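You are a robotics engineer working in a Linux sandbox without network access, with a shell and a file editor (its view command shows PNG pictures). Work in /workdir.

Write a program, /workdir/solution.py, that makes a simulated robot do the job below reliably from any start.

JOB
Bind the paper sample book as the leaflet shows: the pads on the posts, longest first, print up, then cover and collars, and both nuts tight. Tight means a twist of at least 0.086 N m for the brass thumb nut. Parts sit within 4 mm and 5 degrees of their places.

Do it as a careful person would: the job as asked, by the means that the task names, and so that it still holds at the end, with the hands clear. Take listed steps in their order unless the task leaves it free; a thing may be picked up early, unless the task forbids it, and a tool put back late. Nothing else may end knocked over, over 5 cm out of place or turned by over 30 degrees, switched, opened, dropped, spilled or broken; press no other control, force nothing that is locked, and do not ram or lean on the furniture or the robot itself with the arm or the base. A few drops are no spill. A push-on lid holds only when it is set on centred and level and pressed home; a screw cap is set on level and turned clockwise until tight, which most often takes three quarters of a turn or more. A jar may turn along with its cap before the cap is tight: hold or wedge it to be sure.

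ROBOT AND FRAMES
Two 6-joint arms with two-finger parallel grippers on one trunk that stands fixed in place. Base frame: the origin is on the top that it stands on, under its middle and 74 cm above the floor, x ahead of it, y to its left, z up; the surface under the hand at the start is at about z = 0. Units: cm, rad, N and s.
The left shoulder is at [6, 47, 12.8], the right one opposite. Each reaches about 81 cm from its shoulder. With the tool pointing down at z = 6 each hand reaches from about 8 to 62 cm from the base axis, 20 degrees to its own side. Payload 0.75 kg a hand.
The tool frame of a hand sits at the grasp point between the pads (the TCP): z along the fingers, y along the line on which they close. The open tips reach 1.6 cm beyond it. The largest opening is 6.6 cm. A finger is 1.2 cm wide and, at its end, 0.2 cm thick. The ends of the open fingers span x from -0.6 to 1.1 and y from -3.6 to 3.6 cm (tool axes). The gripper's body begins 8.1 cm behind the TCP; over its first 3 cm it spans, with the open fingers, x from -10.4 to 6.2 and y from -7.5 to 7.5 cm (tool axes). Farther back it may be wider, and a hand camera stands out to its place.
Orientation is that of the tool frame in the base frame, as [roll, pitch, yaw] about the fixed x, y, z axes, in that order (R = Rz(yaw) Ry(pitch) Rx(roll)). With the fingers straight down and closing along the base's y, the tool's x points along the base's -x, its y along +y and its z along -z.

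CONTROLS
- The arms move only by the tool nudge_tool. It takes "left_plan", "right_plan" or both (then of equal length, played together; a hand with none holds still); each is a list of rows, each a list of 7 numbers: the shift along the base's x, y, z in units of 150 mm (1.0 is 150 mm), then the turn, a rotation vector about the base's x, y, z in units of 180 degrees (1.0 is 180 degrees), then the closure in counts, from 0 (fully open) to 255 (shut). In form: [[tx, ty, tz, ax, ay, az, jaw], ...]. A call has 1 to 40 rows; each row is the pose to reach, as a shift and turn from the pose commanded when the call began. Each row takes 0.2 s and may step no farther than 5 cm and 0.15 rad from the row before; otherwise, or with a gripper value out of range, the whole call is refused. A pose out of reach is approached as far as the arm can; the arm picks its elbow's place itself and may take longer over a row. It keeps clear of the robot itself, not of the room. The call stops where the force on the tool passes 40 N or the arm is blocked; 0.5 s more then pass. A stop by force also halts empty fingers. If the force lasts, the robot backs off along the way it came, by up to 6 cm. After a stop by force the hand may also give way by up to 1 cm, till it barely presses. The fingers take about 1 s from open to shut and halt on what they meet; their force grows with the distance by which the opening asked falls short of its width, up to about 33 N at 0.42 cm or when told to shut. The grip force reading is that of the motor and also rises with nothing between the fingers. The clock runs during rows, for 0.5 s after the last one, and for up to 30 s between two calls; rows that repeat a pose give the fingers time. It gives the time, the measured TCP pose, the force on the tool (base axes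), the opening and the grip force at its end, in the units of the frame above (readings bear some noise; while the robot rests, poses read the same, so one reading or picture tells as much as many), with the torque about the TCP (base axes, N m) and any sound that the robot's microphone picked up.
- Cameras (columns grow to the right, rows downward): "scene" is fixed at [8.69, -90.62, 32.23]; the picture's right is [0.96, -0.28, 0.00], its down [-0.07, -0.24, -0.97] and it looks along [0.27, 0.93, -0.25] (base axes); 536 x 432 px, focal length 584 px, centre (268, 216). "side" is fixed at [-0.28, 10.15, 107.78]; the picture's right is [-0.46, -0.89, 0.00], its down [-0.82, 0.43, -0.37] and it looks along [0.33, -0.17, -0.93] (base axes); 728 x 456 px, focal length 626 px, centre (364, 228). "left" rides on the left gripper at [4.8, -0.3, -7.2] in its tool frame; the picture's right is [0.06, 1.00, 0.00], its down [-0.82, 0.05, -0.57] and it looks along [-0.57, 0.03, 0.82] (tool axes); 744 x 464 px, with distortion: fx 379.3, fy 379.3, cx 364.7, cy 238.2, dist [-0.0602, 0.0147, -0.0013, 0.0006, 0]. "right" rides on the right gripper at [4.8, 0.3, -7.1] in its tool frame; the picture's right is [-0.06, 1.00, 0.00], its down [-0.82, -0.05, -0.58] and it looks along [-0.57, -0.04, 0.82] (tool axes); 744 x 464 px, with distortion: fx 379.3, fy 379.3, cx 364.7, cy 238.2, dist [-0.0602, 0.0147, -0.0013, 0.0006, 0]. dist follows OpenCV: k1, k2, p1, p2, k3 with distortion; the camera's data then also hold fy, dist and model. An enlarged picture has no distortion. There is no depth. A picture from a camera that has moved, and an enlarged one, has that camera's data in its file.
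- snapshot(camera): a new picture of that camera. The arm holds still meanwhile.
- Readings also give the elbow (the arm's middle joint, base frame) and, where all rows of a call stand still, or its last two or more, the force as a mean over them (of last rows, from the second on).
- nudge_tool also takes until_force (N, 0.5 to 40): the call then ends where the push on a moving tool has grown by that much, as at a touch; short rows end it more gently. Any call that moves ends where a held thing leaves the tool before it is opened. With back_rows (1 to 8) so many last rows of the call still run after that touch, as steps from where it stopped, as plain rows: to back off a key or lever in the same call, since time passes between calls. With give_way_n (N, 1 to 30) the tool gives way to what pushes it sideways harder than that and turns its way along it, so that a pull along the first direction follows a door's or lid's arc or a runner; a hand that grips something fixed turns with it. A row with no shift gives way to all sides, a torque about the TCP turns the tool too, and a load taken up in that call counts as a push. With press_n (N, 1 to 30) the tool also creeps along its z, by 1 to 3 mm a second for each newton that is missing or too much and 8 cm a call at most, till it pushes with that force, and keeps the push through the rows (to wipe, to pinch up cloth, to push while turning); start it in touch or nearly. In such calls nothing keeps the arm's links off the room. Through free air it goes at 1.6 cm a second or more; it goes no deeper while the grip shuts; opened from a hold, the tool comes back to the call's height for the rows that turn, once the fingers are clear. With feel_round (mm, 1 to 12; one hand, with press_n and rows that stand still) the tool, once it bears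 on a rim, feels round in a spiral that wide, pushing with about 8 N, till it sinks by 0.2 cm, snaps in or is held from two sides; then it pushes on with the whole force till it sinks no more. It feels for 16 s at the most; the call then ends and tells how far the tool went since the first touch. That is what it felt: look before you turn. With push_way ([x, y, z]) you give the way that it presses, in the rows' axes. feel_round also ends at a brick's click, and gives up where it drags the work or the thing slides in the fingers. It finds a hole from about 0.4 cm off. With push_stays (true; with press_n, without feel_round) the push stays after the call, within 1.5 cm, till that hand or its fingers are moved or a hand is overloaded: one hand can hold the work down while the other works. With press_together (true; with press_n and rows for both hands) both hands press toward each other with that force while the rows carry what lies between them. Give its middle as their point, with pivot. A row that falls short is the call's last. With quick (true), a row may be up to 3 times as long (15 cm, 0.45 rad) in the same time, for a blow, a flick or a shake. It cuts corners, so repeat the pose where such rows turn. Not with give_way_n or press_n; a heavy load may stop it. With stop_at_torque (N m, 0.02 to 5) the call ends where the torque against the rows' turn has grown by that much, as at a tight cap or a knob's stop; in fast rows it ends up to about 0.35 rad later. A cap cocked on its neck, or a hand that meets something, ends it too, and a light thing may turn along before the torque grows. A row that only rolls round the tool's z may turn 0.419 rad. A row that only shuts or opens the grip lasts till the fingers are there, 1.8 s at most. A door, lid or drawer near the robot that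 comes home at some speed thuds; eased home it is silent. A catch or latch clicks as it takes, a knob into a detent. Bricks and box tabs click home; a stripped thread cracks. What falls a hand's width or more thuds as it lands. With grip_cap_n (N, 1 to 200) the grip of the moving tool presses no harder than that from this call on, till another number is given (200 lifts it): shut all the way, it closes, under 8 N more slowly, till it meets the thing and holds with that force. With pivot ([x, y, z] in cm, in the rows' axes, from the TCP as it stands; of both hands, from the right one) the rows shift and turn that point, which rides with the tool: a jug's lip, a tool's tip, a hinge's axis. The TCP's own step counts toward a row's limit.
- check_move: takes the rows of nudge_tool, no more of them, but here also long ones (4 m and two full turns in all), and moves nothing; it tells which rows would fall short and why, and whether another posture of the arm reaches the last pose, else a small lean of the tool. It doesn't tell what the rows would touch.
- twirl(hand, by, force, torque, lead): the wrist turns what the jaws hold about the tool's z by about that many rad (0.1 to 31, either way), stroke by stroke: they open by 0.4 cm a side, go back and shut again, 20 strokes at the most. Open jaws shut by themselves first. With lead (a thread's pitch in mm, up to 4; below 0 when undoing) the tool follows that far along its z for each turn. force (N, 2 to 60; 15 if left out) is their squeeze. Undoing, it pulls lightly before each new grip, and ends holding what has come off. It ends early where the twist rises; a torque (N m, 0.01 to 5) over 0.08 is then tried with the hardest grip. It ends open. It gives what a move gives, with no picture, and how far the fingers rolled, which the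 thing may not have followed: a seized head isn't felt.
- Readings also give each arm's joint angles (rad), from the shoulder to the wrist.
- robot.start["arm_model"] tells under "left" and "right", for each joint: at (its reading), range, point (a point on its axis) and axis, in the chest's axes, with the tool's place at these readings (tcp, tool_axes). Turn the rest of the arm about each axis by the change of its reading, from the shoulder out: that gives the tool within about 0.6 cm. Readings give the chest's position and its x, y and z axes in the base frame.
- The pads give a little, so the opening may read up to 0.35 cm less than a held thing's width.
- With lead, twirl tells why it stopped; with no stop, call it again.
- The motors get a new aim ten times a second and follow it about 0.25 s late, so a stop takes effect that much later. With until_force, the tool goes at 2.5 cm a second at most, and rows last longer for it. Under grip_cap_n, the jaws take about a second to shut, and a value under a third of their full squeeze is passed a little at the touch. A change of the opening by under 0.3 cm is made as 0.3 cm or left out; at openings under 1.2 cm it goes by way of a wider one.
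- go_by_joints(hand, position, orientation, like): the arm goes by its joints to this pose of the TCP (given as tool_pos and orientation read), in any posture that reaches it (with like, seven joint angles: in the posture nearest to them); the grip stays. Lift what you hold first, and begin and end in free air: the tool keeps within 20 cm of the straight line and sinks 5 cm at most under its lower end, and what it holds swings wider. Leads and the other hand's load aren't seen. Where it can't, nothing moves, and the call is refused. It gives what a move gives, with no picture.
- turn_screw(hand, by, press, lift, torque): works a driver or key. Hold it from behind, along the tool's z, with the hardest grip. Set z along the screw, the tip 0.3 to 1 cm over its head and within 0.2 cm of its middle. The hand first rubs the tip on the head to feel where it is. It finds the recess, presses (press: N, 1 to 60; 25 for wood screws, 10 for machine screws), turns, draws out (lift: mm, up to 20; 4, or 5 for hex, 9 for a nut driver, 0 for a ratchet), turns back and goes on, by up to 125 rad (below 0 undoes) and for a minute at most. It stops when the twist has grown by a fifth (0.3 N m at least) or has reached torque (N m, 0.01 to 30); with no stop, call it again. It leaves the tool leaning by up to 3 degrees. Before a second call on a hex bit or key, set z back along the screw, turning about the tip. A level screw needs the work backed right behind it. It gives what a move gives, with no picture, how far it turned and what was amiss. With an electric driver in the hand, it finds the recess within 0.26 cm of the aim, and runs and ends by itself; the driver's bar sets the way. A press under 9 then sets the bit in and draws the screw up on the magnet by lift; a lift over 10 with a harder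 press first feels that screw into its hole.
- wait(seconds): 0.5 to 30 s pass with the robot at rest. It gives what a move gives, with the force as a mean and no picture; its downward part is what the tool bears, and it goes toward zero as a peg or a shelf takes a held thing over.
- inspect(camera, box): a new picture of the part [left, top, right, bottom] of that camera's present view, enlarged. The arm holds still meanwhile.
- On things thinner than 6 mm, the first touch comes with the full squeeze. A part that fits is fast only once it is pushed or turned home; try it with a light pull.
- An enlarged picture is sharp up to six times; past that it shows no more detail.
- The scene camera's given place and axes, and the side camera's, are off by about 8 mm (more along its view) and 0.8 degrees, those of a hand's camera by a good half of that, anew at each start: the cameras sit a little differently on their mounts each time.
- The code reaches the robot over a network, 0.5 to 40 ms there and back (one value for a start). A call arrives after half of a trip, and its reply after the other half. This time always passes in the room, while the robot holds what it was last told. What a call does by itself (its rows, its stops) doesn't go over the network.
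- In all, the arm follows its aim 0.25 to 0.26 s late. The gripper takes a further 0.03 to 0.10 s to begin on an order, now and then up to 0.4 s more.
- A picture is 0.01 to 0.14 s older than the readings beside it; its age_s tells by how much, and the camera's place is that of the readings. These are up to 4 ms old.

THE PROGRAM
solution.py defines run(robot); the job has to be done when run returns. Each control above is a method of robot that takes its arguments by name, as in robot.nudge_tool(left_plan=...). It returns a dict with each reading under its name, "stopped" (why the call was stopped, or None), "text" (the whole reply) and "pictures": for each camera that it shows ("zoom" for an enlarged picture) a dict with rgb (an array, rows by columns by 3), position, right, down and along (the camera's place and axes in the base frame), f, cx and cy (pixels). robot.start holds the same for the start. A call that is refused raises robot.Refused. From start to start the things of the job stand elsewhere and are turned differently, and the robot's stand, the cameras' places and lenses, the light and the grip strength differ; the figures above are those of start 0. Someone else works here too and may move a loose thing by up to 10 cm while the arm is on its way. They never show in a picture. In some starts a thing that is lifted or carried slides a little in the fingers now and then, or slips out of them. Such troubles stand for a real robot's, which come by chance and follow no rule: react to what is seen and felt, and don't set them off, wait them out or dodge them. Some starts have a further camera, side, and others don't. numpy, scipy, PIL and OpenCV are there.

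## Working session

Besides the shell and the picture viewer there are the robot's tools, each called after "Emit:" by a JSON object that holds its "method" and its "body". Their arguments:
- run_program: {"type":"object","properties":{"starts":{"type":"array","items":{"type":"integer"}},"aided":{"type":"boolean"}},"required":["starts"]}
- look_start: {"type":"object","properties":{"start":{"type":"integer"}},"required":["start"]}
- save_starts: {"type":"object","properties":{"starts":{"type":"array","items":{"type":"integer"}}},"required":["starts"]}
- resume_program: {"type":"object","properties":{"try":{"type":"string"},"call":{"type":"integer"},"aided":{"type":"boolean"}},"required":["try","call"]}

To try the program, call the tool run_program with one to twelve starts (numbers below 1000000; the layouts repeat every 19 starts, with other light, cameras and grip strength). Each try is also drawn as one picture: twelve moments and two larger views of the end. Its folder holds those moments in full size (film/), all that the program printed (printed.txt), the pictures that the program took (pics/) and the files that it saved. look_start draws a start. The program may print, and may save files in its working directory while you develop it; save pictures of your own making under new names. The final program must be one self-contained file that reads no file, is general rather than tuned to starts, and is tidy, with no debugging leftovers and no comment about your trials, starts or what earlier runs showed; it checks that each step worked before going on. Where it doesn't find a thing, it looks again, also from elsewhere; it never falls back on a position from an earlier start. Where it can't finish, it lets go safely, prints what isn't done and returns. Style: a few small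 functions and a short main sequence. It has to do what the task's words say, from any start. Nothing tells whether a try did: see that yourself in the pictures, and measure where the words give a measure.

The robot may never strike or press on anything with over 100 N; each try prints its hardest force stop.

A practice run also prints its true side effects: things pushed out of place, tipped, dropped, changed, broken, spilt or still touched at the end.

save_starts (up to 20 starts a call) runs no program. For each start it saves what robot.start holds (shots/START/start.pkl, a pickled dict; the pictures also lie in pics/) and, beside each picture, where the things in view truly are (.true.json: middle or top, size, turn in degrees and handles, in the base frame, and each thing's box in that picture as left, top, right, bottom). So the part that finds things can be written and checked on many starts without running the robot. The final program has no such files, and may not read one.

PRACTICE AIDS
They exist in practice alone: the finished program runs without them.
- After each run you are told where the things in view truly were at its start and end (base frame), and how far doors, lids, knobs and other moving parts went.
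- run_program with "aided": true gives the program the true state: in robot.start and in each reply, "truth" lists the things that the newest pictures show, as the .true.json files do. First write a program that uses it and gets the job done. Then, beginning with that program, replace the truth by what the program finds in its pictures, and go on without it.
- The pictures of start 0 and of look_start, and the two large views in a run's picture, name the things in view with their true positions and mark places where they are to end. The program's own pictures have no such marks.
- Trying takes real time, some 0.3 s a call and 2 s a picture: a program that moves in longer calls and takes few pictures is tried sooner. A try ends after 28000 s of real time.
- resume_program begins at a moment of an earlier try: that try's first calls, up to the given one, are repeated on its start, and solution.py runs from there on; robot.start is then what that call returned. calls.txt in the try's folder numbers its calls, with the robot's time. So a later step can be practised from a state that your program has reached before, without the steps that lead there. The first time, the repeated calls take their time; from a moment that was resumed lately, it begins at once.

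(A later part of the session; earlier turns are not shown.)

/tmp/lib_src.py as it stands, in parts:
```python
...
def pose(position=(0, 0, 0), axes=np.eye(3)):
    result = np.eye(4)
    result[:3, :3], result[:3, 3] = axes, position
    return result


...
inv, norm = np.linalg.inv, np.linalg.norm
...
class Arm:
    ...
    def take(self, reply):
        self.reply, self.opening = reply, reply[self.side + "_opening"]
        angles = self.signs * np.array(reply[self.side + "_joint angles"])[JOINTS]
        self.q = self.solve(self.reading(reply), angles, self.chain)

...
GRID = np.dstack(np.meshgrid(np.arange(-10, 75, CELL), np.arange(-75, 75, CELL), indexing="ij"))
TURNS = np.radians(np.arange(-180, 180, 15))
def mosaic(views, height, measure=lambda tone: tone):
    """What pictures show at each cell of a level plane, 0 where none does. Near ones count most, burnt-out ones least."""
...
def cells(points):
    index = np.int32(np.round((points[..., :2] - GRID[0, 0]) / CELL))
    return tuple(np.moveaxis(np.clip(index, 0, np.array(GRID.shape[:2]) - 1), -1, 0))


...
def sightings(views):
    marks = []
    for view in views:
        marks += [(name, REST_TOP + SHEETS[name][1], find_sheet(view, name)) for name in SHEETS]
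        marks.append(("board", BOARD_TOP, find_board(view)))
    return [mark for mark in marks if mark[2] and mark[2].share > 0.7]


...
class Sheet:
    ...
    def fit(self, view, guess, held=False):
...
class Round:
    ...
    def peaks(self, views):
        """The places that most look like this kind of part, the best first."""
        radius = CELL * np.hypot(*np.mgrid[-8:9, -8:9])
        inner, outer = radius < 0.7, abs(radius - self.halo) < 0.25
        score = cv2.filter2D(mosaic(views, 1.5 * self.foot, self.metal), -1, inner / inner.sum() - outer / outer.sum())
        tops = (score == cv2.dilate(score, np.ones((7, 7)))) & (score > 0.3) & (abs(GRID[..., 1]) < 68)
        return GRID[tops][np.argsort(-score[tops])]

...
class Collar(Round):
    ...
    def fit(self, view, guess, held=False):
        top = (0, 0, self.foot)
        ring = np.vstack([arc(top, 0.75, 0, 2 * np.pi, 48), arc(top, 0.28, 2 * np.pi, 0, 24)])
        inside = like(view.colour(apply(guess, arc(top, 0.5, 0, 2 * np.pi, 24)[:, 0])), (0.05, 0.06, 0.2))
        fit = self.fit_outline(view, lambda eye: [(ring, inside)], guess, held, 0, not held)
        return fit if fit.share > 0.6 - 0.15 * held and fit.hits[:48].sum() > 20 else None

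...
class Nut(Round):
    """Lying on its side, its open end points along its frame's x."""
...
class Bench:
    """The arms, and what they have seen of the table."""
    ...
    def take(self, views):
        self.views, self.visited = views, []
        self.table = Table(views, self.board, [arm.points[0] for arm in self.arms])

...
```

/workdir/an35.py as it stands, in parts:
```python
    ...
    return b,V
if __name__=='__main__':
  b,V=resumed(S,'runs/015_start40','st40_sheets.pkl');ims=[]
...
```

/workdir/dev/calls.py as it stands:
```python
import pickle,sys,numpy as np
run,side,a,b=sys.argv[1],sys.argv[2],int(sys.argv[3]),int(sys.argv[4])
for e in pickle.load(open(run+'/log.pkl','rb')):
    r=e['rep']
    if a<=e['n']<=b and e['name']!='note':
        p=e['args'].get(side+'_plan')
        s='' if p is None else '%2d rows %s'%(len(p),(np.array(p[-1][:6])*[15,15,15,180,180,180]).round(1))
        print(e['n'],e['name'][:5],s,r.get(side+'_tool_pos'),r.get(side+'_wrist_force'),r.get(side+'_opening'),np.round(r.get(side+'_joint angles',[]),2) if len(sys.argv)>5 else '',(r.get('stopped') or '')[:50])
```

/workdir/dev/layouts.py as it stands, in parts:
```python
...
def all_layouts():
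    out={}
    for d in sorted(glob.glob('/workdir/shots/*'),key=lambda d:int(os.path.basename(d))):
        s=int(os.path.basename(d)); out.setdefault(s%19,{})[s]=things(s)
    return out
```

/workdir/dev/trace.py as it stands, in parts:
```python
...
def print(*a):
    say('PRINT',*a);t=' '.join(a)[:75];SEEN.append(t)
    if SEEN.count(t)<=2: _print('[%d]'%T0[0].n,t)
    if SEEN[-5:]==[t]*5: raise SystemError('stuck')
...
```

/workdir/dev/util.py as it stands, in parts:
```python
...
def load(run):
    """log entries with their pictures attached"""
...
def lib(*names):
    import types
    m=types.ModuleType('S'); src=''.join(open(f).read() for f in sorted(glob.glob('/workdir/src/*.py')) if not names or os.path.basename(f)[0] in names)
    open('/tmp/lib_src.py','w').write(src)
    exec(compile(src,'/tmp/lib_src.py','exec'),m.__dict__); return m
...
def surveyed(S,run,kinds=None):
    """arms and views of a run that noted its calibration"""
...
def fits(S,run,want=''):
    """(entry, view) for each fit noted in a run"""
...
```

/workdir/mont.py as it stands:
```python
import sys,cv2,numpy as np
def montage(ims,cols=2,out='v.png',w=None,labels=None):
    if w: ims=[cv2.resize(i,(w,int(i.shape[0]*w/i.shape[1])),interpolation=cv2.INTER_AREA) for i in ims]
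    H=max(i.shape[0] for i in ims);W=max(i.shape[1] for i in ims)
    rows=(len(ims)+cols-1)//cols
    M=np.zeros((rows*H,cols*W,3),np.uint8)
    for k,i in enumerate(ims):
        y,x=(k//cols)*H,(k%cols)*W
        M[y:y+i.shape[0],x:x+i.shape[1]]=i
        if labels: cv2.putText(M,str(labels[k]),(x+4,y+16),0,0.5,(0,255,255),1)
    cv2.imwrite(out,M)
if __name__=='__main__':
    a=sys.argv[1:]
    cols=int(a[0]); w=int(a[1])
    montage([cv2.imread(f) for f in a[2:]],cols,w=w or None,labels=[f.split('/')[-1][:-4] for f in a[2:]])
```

View /workdir/v.png

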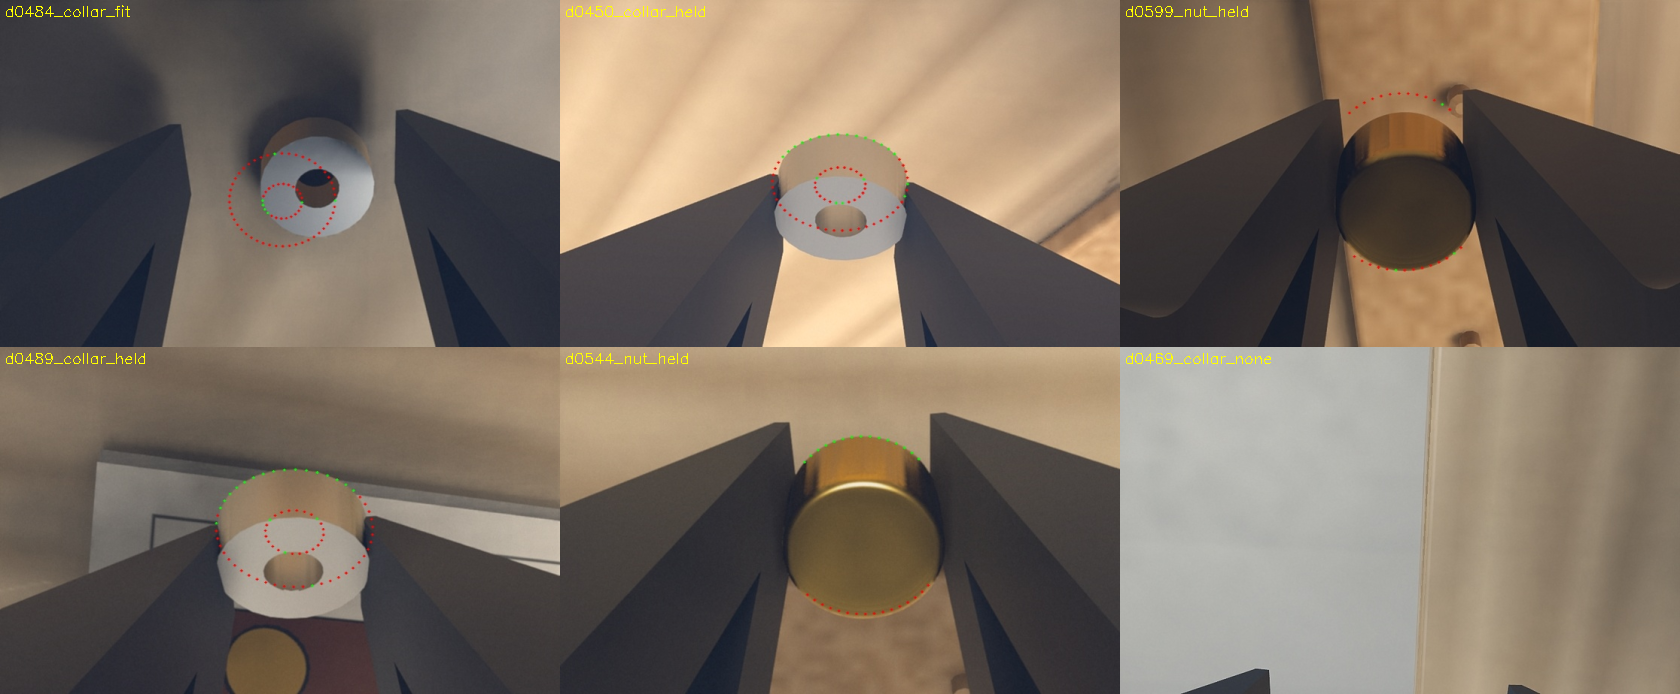

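```bash
cd /workdir; cat > an43.py <<'E'
from dev.util import *
S=lib()
for run in sorted(glob.glob('runs/024*')):
    for e,v in fits(S,run,'collar_held')+fits(S,run,'nut_held'):
        part=S.Collar() if 'collar' in e['name'] else S.Nut()
        g=e['guess'][0]
        if g[2,3]>7: continue
        F=[part.fit(v,S.pose((dx,dy,0))@g,True) for dx in (0,.35,-.35) for dy in (0,.35,-.35)]
        F=[f for f in F if f]
        if not F: print(run,e['n'],'none');continue
        f=max(F,key=lambda f:f.share)
        print(run[-2:],e['n'],e['name'][:3],v.arm.side[0],'guess',(S.inv(v.tool)@g)[:3,3].round(2),'found',(S.inv(v.tool)@f.pose)[:3,3].round(2),round(f.share,2),len(F),'open',v.opening,'lean',np.degrees(f.pose[:2,2]).round(1))
E
sed -i 's#    F=Fake(pickle.load(open(sorted(glob.glob(./workdir/runs/\*_.+run.split(._.)\[-1\]+./log.pkl.))\[0\],.rb.)))#    F=Fake(pickle.load(open(sorted(glob.glob("/workdir/runs/*_"+run.split("_")[-1]+"/log.pkl"))[0],"rb")))#' dev/util.py; python an43.py
```

```text
57 399 col r guess [0.04 0.23 1.39] found [-0.   -0.01  1.46] 0.83 7 open 1.35 lean [0.3 0. ]
58 440 col l guess [0.31 0.1  1.46] found [0.11 0.01 1.4 ] 0.81 6 open 1.3 lean [-0.  -0.6]
58 479 col l guess [0.03 0.09 1.27] found [0.02 0.01 1.27] 0.67 6 open 1.3 lean [ 0.2 -0.4]
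58 508 nut r guess [ 0.02 -0.08  0.93] found [0.03 0.   0.97] 1.0 8 open 1.39 lean [0.3 0.6]
58 528 nut l guess [0.03 0.19 0.93] found [0.01 0.01 0.92] 1.0 8 open 1.39 lean [-0.1 -0.3]
58 638 nut l guess [-0.13  0.24  0.92] found [-0.1   0.    0.92] 1.0 8 open 1.41 lean [0.4 0.2]
60 414 col r guess [0.54 0.21 1.45] found [ 0.45 -0.01  1.45] 0.83 5 open 1.28 lean [ 0.1 -0.2]
60 443 col l guess [-0.14  0.11  1.31] found [-0.19 -0.    1.3 ] 0.81 7 open 1.3 lean [-0.2 -0.5]
60 472 nut r guess [-0.09 -0.05  0.97] found [-0.13 -0.01  0.96] 1.0 7 open 1.41 lean [-0.1  0.8]
60 491 nut l guess [ 0.02 -0.03  0.99] found [ 0.01 -0.    0.94] 1.0 9 open 1.41 lean [-1.   0.9]
60 594 nut l guess [-0.02 -0.11  0.95] found [0.04 0.   0.92] 1.0 8 open 1.41 lean [ 0.1 -0.7]
61 470 col r guess [0.15 0.16 1.4 ] found [ 0.03 -0.01  1.43] 0.86 6 open 1.33 lean [0.5 0.4]
61 503 col r guess [ 0.02 -0.18  1.24] found [-0.06 -0.01  1.28] 0.85 5 open 1.37 lean [-0.1  0.1]
61 537 nut r guess [-0.14  0.09  0.97] found [-0.1  -0.01  0.9 ] 1.0 7 open 1.37 lean [-0.1 -0.5]
61 626 nut r guess [-0.15  0.04  0.91] found [-0.12 -0.    0.86] 0.97 7 open 1.41 lean [-0.2 -0.3]
62 450 col r guess [0.4  0.11 1.5 ] found [ 0.36 -0.01  1.43] 0.82 7 open 1.29 lean [0.1 0.1]
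63 419 col l guess [ 0.16 -0.09  1.4 ] found [0.1  0.01 1.41] 0.85 7 open 1.33 lean [ 0.3 -0.4]
63 450 col l guess [0.78 0.   1.54] found [0.54 0.01 1.38] 0.93 4 open 1.39 lean [-0.6  0.4]
63 466 col l guess [ 0.02 -0.08  1.27] found [-0.03  0.01  1.29] 0.85 6 open 1.39 lean [-0.4 -0.1]
63 493 nut l guess [-0.12  0.06  0.93] found [-0.11  0.01  0.9 ] 1.0 9 open 1.39 lean [-1.  0.]
63 599 nut r guess [ 0.04 -0.04  0.95] found [-0.12 -0.    0.94] 0.97 3 open 1.43 lean [ 0.  -0.7]
63 618 nut l guess [-0.11 -0.16  0.94] found [-0.13  0.01  0.92] 1.0 8 open 1.39 lean [-0.   0.1]
64 456 col r guess [0.01 0.06 1.32] found [-0.03 -0.01  1.31] 0.57 7 open 1.31 lean [-0.3 -0. ]
64 489 col r guess [ 0.76 -0.09  1.47] found [ 0.53 -0.    1.39] 0.88 3 open 1.38 lean [-0.6  0.3]
64 509 col r guess [-0.04 -0.12  1.32] found [-0.08 -0.01  1.24] 0.65 6 open 1.38 lean [0.5 0.8]
64 544 nut r guess [-0.1  -0.21  0.98] found [-0.07 -0.    0.89] 0.97 3 open 1.42 lean [-1.1 -0.2]
64 564 nut r guess [-0.23 -0.27  0.99] found [-0.28 -0.    0.93] 1.0 5 open 1.4 lean [-0.6 -2. ]
64 663 nut r guess [ 0.07 -0.02  0.96] found [-0.13 -0.01  0.92] 1.0 8 open 1.39 lean [0.7 0.5]
```

```bash
cd /workdir; python mont.py 3 560 runs/024_start62/d0453_post* runs/024_start62/d0456_post* runs/024_start62/d0364_post* runs/024_start62/d0370_post* runs/024_start60/d0245_post* runs/024_start60/d0298_post* 2>&1 | tail -1; for s in 57 58 60 61 62 63 64 65; do echo -n "$s: "; grep -E "posts ok|PLAN.*True" runs/024_start$s/trace.txt | python -c "
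import sys,re
o=''
for l in sys.stdin:
    if 'PLAN' in l: t=re.search(r'(left|right).*tilt (\d+)',l); t=t[1][0]+t[2]
    else: o+=' %s:%s'%(t,l.split()[-1].strip(']'))
print(o)"; done; grep -c "posts BAD" runs/024*/trace.txt | tr '\n' ' '
```

```text
AttributeError: 'NoneType' object has no attribute 'shape'
57:  r12:1.17 l24:1.01 l24:1.03 r24:1.21 l24:1.02 r24: r24:1.21 l24:1.02 l24:1.01 l24:1.03 r12:1.19
58:  l0:1.06 l0:1.08 l0:1.07 l0:1.07 l0:1.06 l0:1.06 l0:1.07 l0:1.06 l0:1.06 l0:1.07 l12:1.08 l0:1.08 l0:1.09 l0:1.09
60:  l12:1.08 l0:1.09 l0:1.08 l24:1.11 l0:1.09 l0:1.07 l0:1.09 l0:1.09 l0: l0: r24:1.35 l0:1.13 l0:1.13 l0:1.13
61:  r0:1.13 r0:1.12 r0:1.12 r0:1.13 r0:1.12 r0:1.14 r0:1.12 r12:1.11 r0:1.12 r0:1.14 r12:1.16 r0:1.17 r0:1.17 r0:1.17
62:  l0:1.08 l0:1.06 l0:1.06 l0:1.05 l0:1.08 l0:1.07 l0:1.08 l0:1.04 l0:1.09 l0: r24:1.38
63:  l0:1.13 l0:1.12 l0:1.14 l0:1.12 l0:1.12 l0:1.13 l0:1.13 l0:1.11 l0:1.13 l0:1.11 l12:1.22 l0:1.23 l0:1.19 l0:1.19
64:  r0:1.01 r0:1.02 r0:0.99 r0:1.04 r0:1.01 r0:1.01 r0:1.01 r0:1.02 r0:1.03 r0:1.03 r0:1.02 r0:1.03 r0:1.05 r0:1.05
65:  r0:1.14 r0:1.13 r0:1.15 r0:1.14 r0:1.15 r0:1.14 r0:1.12 r0:1.13 r0:1.14
runs/024_start57/trace.txt:0 runs/024_start58/trace.txt:9 runs/024_start60/trace.txt:0 runs/024_start61/trace.txt:0 runs/024_start62/trace.txt:6 runs/024_start63/trace.txt:0 runs/024_start64/trace.txt:0 runs/024_start65/trace.txt:0 
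```

```bash
cd /workdir; python mont.py 3 560 runs/024_start62/d0453_post* runs/024_start62/d0456_post* runs/024_start62/d0370_post* runs/024_start62/d0298_post* runs/024_start58/d0302_post* runs/024_start58/d0398_post*
```

```text
(no output)
```

View /workdir/v.png

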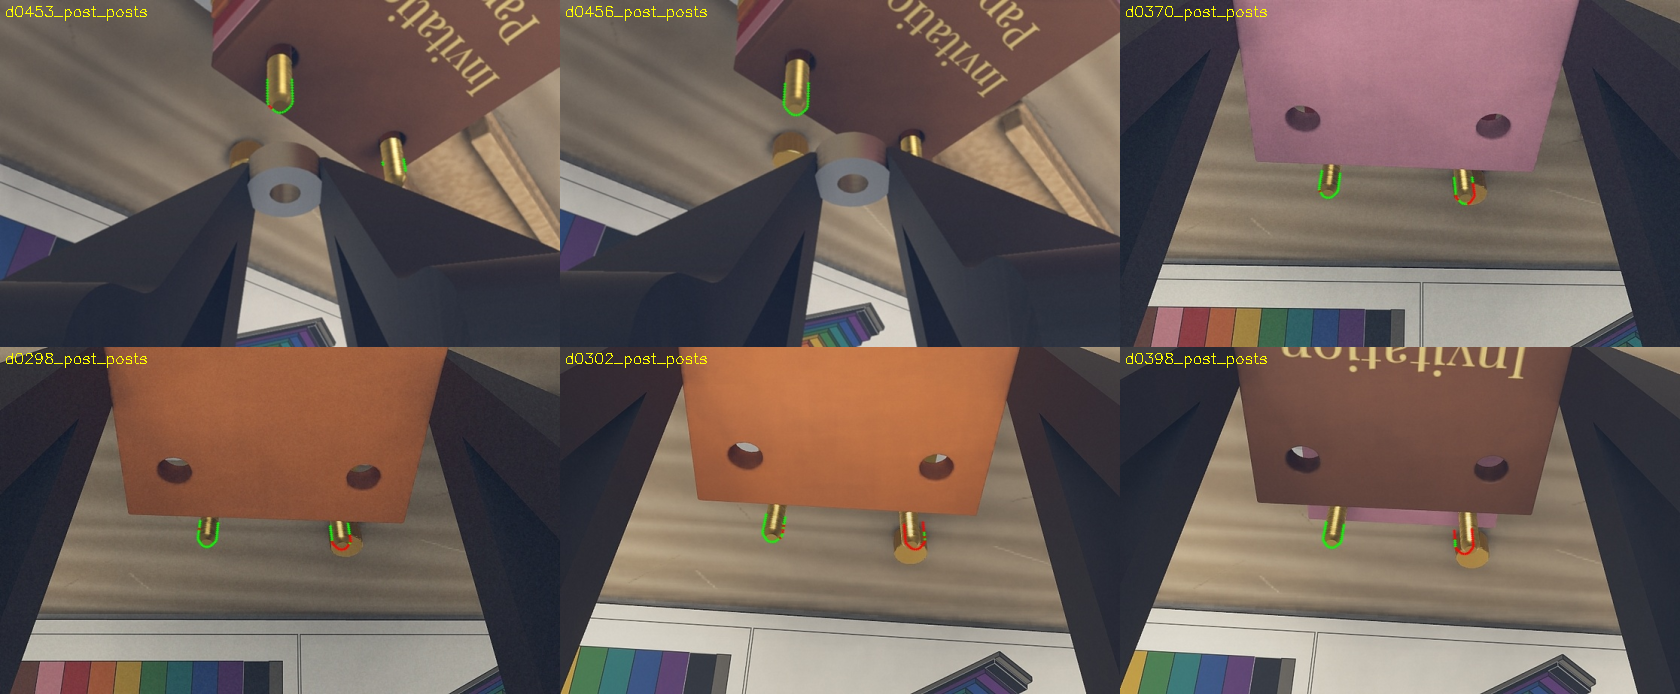

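```bash
cd /workdir; cat > an44.py <<'E'
from dev.util import *
from dev.layouts import all_layouts
S=lib()
LY=all_layouts()
def truth(l,name):
    P=[]
    for s,T in LY[l].items():
        for t in T:
            if name in t['name'] and all(np.hypot(*(np.array(t['centre'][:2])-p))>1 for p in P): P.append(np.array(t['centre'][:2]))
    return P
def bench(run):
    L,arms,V,places=surveyed(S,run,['survey'])
    b=S.Bench.__new__(S.Bench);b.arms=arms;b.places=places;b.board=places['board'];b.take(V);return b
RUNS=[r for r in sorted(glob.glob('runs/011*')+glob.glob('runs/024*'))]
if __name__=='__main__':
  for run in RUNS:
    try: b=bench(run)
    except Exception as e: print(run,'skip',repr(e)[:50]);continue
    l=int(run.split('start')[1])%19
    for K in (S.Collar,S.Nut):
        p=K();T=truth(l,p.name)
        radius = S.CELL * np.hypot(*np.mgrid[-8:9, -8:9])
        inner, outer = radius < 0.7, abs(radius - p.halo) < 0.25
        score = cv2.filter2D(S.mosaic(b.views, 1.5 * p.foot, p.metal), -1, inner / inner.sum() - outer / outer.sum())
        P=[q for q in p.peaks(b.views) if b.table.tall[S.cells(q)]==0]
        print(run[-2:],l,p.name[:3],len(T),' '.join(('*%.2f'%score[S.cells(q)] if any(np.hypot(*(q-t))<1.5 for t in T) else '%.2f(%d,%d)'%(score[S.cells(q)],*q)) for q in P[:6]),len(P))
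E
python an44.py
```

```text
38 0 col 2 *0.88 *0.85 0.65(38,65) 0.65(17,65) 0.64(38,-65) 0.64(11,-39) 49
38 0 nut 2 *1.00 *1.00 0.61(24,-9) 0.57(25,-14) 0.53(36,-9) 0.53(47,0) 10
39 1 col 2 *0.85 *0.85 0.68(12,-38) 0.57(13,-56) 0.54(19,6) 0.53(63,48) 61
39 1 nut 2 *0.97 *0.95 0.62(18,-4) 0.57(18,0) 0.57(30,-5) 0.57(30,0) 13
40 2 col 2 *0.84 *0.84 0.74(28,-55) 0.69(34,-55) 0.67(24,-63) 0.65(24,-61) 53
40 2 nut 2 *1.00 *0.92 0.59(27,-7) 0.54(28,-4) 0.46(40,-7) 0.41(38,-11) 7
41 3 col 2 *0.97 *0.77 0.67(10,-38) 0.61(28,-67) 0.57(9,38) 0.55(73,-8) 74
41 3 nut 2 *0.99 *0.98 0.59(15,-4) 0.58(27,-3) 0.57(15,0) 0.56(27,1) 14
42 4 col 2 *0.74 *0.69 0.65(29,63) 0.58(9,58) 0.54(18,-14) 0.52(60,40) 66
42 4 nut 2 *1.00 *1.00 0.63(25,-20) 0.60(25,-25) 0.50(37,-21) 0.49(37,-26) 8
43 5 col 2 *0.84 *0.83 0.68(9,-37) 0.59(18,6) 0.57(23,-62) 0.57(43,14) 44
43 5 nut 2 *0.98 *0.96 0.60(16,-2) 0.58(28,-4) 0.56(27,0) 0.53(17,-6) 18
44 6 col 2 *0.88 *0.87 0.71(31,-61) 0.59(18,5) 0.58(21,-32) 0.57(18,14) 61
44 6 nut 2 *0.96 *0.70 0.67(11,-3) 0.58(24,-3) 0.52(21,14) 0.50(13,-8) 14
45 7 col 2 *0.97 *0.72 0.57(9,58) 0.54(7,-37) 0.53(63,27) 0.52(8,62) 56
45 7 nut 2 *1.00 *0.97 0.58(37,-29) 0.56(25,-27) 0.55(26,-23) 0.53(37,-24) 9
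46 8 col 2 *0.83 *0.79 0.65(9,-37) 0.62(28,66) 0.58(6,59) 0.51(63,28) 60
46 8 nut 2 *1.00 *0.99 0.59(26,-27) 0.58(37,-30) 0.58(38,-26) 0.55(27,-23) 16
47 9 col 2 *0.92 *0.77 0.64(30,-66) 0.63(11,-40) 0.61(16,-55) 0.55(18,5) 69
47 9 nut 2 *1.00 *0.99 0.60(21,-5) 0.55(22,-1) 0.55(34,-2) 0.54(33,-7) 9
57 0 col 2 *0.86 *0.74 0.66(16,65) 0.62(-7,16) 0.61(42,-65) 0.60(39,65) 52
57 0 nut 2 *1.00 *0.99 0.57(25,-13) 0.55(24,-9) 0.53(36,-9) 0.51(46,0) 9
58 1 col 2 *0.84 0.80(-7,19) *0.78 0.68(-8,-5) 0.65(32,-55) 0.61(-6,-13) 65
58 1 nut 2 *1.00 *0.96 0.56(18,0) 0.55(30,-5) 0.51(30,0) 0.48(18,-3) 8
60 3 col 2 *0.88 *0.87 0.84(-7,-17) 0.65(-8,-7) 0.63(-7,-15) 0.60(-7,20) 86
60 3 nut 2 *1.00 *1.00 0.73(-1,21) 0.72(-5,9) 0.69(1,19) 0.62(-5,20) 23
61 4 col 2 *0.84 *0.82 0.67(36,64) 0.63(-7,-19) 0.63(-7,18) 0.58(5,-37) 89
61 4 nut 2 *1.00 *0.99 0.58(26,-24) 0.57(60,-37) 0.55(26,-21) 0.52(37,-25) 12
62 5 col 2 *0.87 *0.84 0.73(-8,4) 0.71(-8,9) 0.68(-8,7) 0.66(34,-66) 81
62 5 nut 2 *0.98 *0.97 0.57(28,-4) 0.54(16,-2) 0.52(27,0) 0.49(17,-6) 8
63 6 col 2 *0.87 *0.85 0.82(-7,36) 0.64(36,-59) 0.62(24,-59) 0.61(-7,18) 80
63 6 nut 2 *0.97 *0.72 0.58(14,-7) 0.55(24,-3) 0.48(23,0) 0.46(12,-4) 12
64 7 col 2 *0.83 *0.78 0.59(-7,-17) 0.58(5,65) 0.57(3,-37) 0.53(18,-14) 78
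64 7 nut 2 *1.00 *0.99 0.58(25,-27) 0.55(37,-29) 0.54(37,-24) 0.53(26,-23) 9
65 8 col 2 *0.82 *0.78 0.67(32,64) 0.63(-7,17) 0.61(-7,-16) 0.58(2,-37) 80
65 8 nut 2 *1.00 *0.99 0.59(37,-30) 0.59(26,-27) 0.55(38,-26) 0.54(27,-23) 14
```

```bash
cd /workdir; cat > an45.py <<'E'
from an44 import *
def score_of(p,views,k):
    dx,dy=S.CELL*np.mgrid[-8:9,-8:9];radius=np.hypot(dx,dy)
    m=S.mosaic(views,1.5*p.foot,p.metal)
    mean=lambda mask: cv2.filter2D(m,-1,mask/mask.sum())
    ring=[mean((abs(radius-p.halo)<0.25)&(np.cos(np.arctan2(dy,dx)-a)>0.9)) for a in S.TURNS[::3]]
    return mean(radius<0.7)-np.sort(ring,0)[-k]
def tops(b,score):
    t=(score==cv2.dilate(score,np.ones((7,7))))&(score>0.3)&(abs(S.GRID[...,1])<68)&(S.GRID[...,0]>0)&(b.table.tall==0)
    return S.GRID[t][np.argsort(-score[t])]
for run in RUNS:
    b=bench(run);l=int(run.split('start')[1])%19
    for K in (S.Collar,S.Nut):
        p=K();T=truth(l,p.name);o=''
        for score in (score_of(p,b.views,2),np.max([score_of(p,[v],2) for v in b.views],0)):
            P=tops(b,score)
            o+=' | '+' '.join(('*%.2f'%score[S.cells(q)] if any(np.hypot(*(q-t))<1.5 for t in T) else '%.2f(%d,%d)'%(score[S.cells(q)],*q)) for q in P[:4])+' n%d'%len(P)
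        print(run[-2:],p.name[:3],o)
E
python an45.py | head -24
```

```text
38 col  | *0.88 *0.85 0.41(23,-38) 0.39(43,1) n6 | *0.89 *0.89 0.76(39,-65) 0.45(23,-38) n9
38 nut  | *0.99 *0.98 0.49(47,0) n3 | *1.00 *1.00 0.84(37,-12) 0.70(25,-13) n14
39 col  | *0.85 *0.85 0.51(13,-56) 0.40(30,-61) n6 | *0.87 *0.86 0.51(43,5) 0.50(13,-56) n14
39 nut  | *0.97 *0.90 n2 | *1.00 *1.00 0.91(59,-13) 0.83(63,-16) n15
40 col  | *0.84 *0.83 0.73(28,-55) 0.45(11,-40) n12 | *0.91 *0.88 0.73(18,6) 0.73(28,-55) n22
40 nut  | *0.99 *0.84 n2 | *1.00 0.91(60,-17) 0.90(57,-13) *0.88 n18
41 col  | *0.97 *0.77 0.35(13,-26) n3 | *0.97 *0.87 0.52(12,-62) 0.50(18,6) n21
41 nut  | *0.98 *0.97 n2 | *1.00 *1.00 0.92(59,-7) 0.76(63,-10) n12
42 col  | *0.74 *0.69 0.48(21,-48) 0.43(21,-50) n6 | *0.82 *0.80 0.54(20,-50) 0.53(21,-48) n21
42 nut  | *1.00 *1.00 0.33(46,-8) n3 | *1.00 *1.00 0.70(37,-22) 0.62(46,-8) n10
43 col  | *0.84 *0.83 0.51(19,37) 0.44(23,-62) n10 | *0.90 *0.89 0.85(43,14) 0.66(43,6) n25
43 nut  | *0.99 *0.95 0.35(46,8) n3 | *1.00 *1.00 0.92(63,-10) 0.90(58,-7) n11
44 col  | *0.88 *0.87 0.47(21,-32) 0.47(20,-30) n8 | *0.93 *0.91 0.56(42,5) 0.50(18,14) n22
44 nut  | *0.90 *0.61 0.47(20,13) n3 | *1.00 *0.80 0.64(47,18) 0.60(47,13) n16
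45 col  | *0.97 *0.71 0.49(18,-50) 0.43(18,-52) n6 | *0.97 *0.79 0.58(42,-14) 0.52(18,-52) n11
45 nut  | *0.99 *0.96 0.34(46,-8) n3 | *1.00 *1.00 0.83(37,-24) 0.67(46,-8) n10
46 col  | *0.83 *0.79 0.49(17,-50) 0.43(17,-51) n5 | *0.92 *0.84 0.66(43,-6) 0.63(43,-10) n16
46 nut  | *0.99 *0.98 0.35(46,-8) n3 | *1.00 *1.00 0.71(46,-8) 0.68(43,-4) n13
47 col  | *0.92 *0.77 0.50(13,-55) 0.50(11,-40) n12 | *0.94 *0.87 0.61(41,5) 0.51(16,-55) n20
47 nut  | *1.00 *0.99 n2 | *1.00 *1.00 0.83(63,-18) 0.66(46,13) n12
57 col  | *0.86 *0.74 0.54(23,-36) 0.42(23,-38) n7 | *0.89 *0.80 0.72(43,-5) 0.65(43,4) n13
57 nut  | *1.00 *0.98 0.49(47,0) n3 | *1.00 *1.00 0.73(36,-13) 0.61(46,0) n17
58 col  | *0.84 *0.78 0.40(23,50) 0.37(15,-55) n6 | *0.88 *0.85 0.64(55,-14) 0.49(44,14) n19
58 nut  | *0.99 *0.96 n2 | *1.00 *1.00 0.92(65,-15) 0.90(59,-13) n18
```

```bash
cd /workdir; awk -F'[][]' '$2>=276 && $2<=325' runs/024_start57/trace.txt | cut -c1-130; awk -F'[][]' '$2>=455 && $2<=500' runs/024_start65/trace.txt | cut -c1-130; head -3 runs/024_start65/trace.txt| cut -c1-130; python dev/calls.py runs/024_start65 right 466 472; cat > an46.py <<'E'
from dev.util import *
L,P=load(sys.argv[1]);a,b=int(sys.argv[2]),int(sys.argv[3])
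P=[e for e in P if a<=e['n']<=b]
montage([cv2.imread(e['file']) for e in P],int(sys.argv[4]) if len(sys.argv)>4 else 4,w=int(sys.argv[5]) if len(sys.argv)>5 else 420,labels=[e['n'] for e in P])
E
python an46.py runs/024_start65 472 499
```

```text
[279]   fit ok 1.00 [0.4 0.4 0.6] [0.  0.2 0.1] at [49.66 22.87  2.06]
[281]   fit ok 1.00 [ 0.4 -0.1  0.4] [ 0.  -0.2  0. ] at [49.71 22.86  2.09]
[284]   press [ 2.  -0.1  0.1] [-0.1 -0.  -0.3] [1.3, -1.3, 3.3]
[285]   grip 255 5.47 [47.71 22.93  3.25]
[286] PRINT pink pad: stopped in row 5 (left hand): the held thing left the tool; the commanded pose is now the measured one
[316] PLAN pink pad left from [50.1 22.8  2.2] 1.0 tilt 24.0 to [40.7 -0.2  6.4] -0.0 True
[319]   fit ok 1.00 [ 1.9  0.6 -1. ] [-0.2  0.7 -0.1] at [50.27 22.87  2.08]
[321]   fit ok 1.00 [ 0.5 -0.2 -0.1] [0.1 0.  0.1] at [50.32 22.85  2.07]
[324]   press [ 1.  -0.8 -0.6] [ 0.1 -0.3 -0.2] [2.3, -0.5, 3.6]
[325]   grip 255 5.47 [48.25 22.67  3.28]
[456] PLAN cover right from [18.   2.   0.5] 0.0 tilt 0.0 to [40.4 -9.7  6.9] 0.0 True
[461]   fit ok 1.00 [ 0.1 -0.9  0.8] [-0.3 -0.3 -0.2] at [18.01  1.91  0.58]
[463]   fit ok 1.00 [ 0.5  0.3 -0.4] [0.1 0.3 0. ] at [18.06  1.94  0.54]
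[465]   press [ 0.  -1.6  0.8] [-0.1 -0.3  0.2] [0.1, 1.2, 11.4]
[466]   grip 255 5.49 [16.05  1.77  1.65]
[468]   held ok 0.98 [ 0.7 -1.9 -0.3] [-0.1  0.1  0.2] at [18.07  1.71  4.3 ]
[470] PRINT cover: stopped in row 7 (right hand): the held thing left the tool; the commanded pose is now the measured one
[499] PLAN FAIL cover
[499] PRINT cover: no hand can get at it
[54] PRINT black pad: it is nowhere to be seen
[80] PLAN black pad right from [ 34.9 -54.    2. ] -13.0 tilt 0.0 to [40.4 -9.7  1.6] 0.0 True
[83]   fit ok 1.00 [1.4 3.3 1.9] [-0.4 -0.5  0.1] at [ 34.99 -53.71   2.23]
466 nudge  6 rows [ 0.1  0.1  0.8  0.7 -0.3 -0.2] [16.64, 1.55, 1.31] [0.6, 5.0, 3.2] 5.49  
467 nudge  5 rows [ 0.1  0.3  5.6  1.8 -0.4 -0.3] [16.64, 1.54, 5.09] [-1.4, -0.7, -4.2] 5.49  
468 snaps  None None None  
469 nudge  4 rows [-0.  -0.2  4.8  0.  -0.  -0.3] [16.65, 1.39, 9.81] [-0.2, -0.4, -4.1] 5.49  
470 nudge 10 rows [ 18.3 -11.7  -0.3  -3.    0.9   0.5] [29.56, -6.82, 11.28] [-2.3, -3.6, -1.5] 0.0  stopped in row 7 (right hand): the held thing left
471 nudge  6 rows [ 0.   0.   0.5  0.5 -0.3  0. ] [29.54, -6.8, 11.29] [1.0, 1.5, -1.1] 6.57  
472 nudge  5 rows [ 0.   0.   4.5  1.6 -0.9 -0.3] [29.62, -6.64, 14.87] [0.5, 1.8, -2.8] 6.57  
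```

View /workdir/v.png

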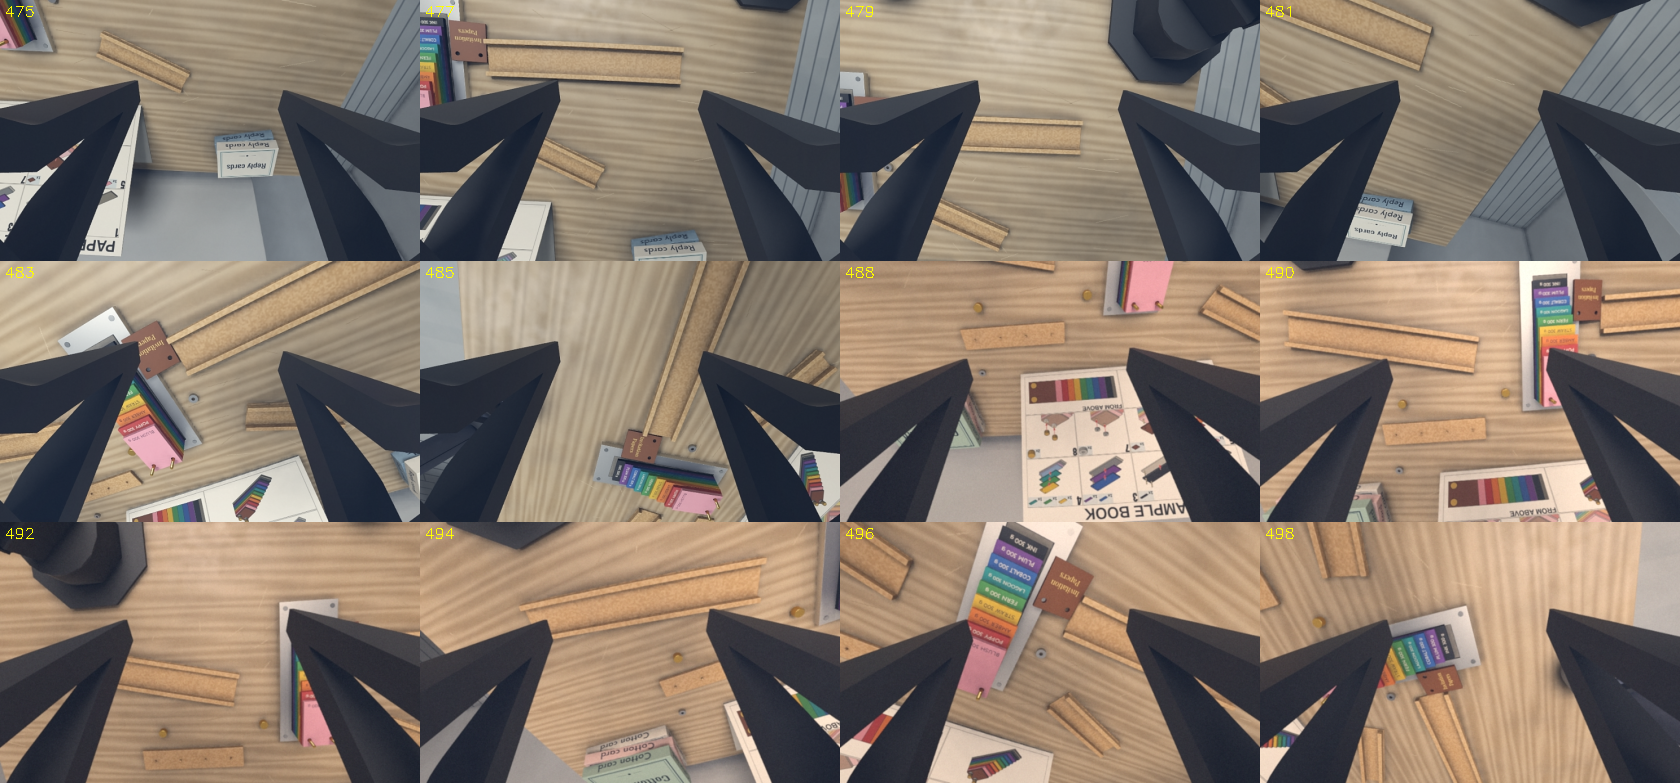

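```bash
cd /workdir; cat > an47.py <<'E'
from an44 import *
ims=[]
for run in RUNS:
    L,arms,V,places=surveyed(S,run,['survey'])
    M=S.sightings(V);c={n:[f for m,_,f in M if m==n] for n in list(S.SHEETS)+['board']}
    print(run[-2:],' '.join('%s%d'%(n[:3],len(f)) for n,f in c.items()),[int(f.hits[:24].sum()) for f in c['black pad']])
    if run.endswith('65'): ims=[v.rgb[...,::-1] for v in V if v.arm.side=='right']
montage(ims,3,w=560)
E
python an47.py
```

```text
38 bla3 pur1 blu2 tea3 gre3 yel4 ora2 red4 pin4 cov4 boa2 [23, 19, 24]
39 bla1 pur2 blu3 tea2 gre2 yel4 ora1 red4 pin4 cov4 boa3 [24]
40 bla2 pur1 blu3 tea3 gre1 yel6 ora3 red3 pin4 cov4 boa3 [8, 21]
41 bla1 pur2 blu3 tea1 gre2 yel4 ora1 red3 pin4 cov4 boa2 [24]
42 bla2 pur2 blu3 tea3 gre3 yel4 ora3 red3 pin4 cov4 boa2 [20, 20]
43 bla3 pur2 blu3 tea1 gre2 yel4 ora3 red4 pin3 cov4 boa1 [24, 24, 12]
44 bla3 pur2 blu3 tea1 gre2 yel4 ora4 red2 pin4 cov4 boa3 [23, 24, 12]
45 bla2 pur1 blu1 tea3 gre1 yel4 ora2 red3 pin5 cov5 boa1 [20, 19]
46 bla1 pur3 blu3 tea3 gre4 yel3 ora2 red4 pin5 cov4 boa3 [20]
47 bla2 pur1 blu2 tea2 gre2 yel3 ora2 red3 pin4 cov3 boa2 [23, 24]
57 bla3 pur3 blu4 tea6 gre4 yel4 ora3 red6 pin4 cov5 boa2 [12, 20, 22]
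58 bla2 pur1 blu3 tea4 gre1 yel5 ora4 red6 pin5 cov4 boa5 [24, 24]
60 bla3 pur2 blu3 tea4 gre2 yel6 ora4 red3 pin4 cov4 boa4 [24, 24, 24]
61 bla1 pur3 blu5 tea3 gre6 yel5 ora2 red6 pin4 cov6 boa3 [21]
62 bla4 pur1 blu3 tea4 gre2 yel6 ora5 red5 pin4 cov5 boa2 [23, 24, 21, 22]
63 bla3 pur1 blu3 tea5 gre1 yel5 ora6 red5 pin4 cov4 boa5 [24, 24, 23]
64 bla1 pur1 blu2 tea3 gre3 yel4 ora2 red5 pin4 cov5 boa3 [18]
65 bla0 pur2 blu4 tea3 gre6 yel2 ora1 red6 pin5 cov4 boa4 []
```

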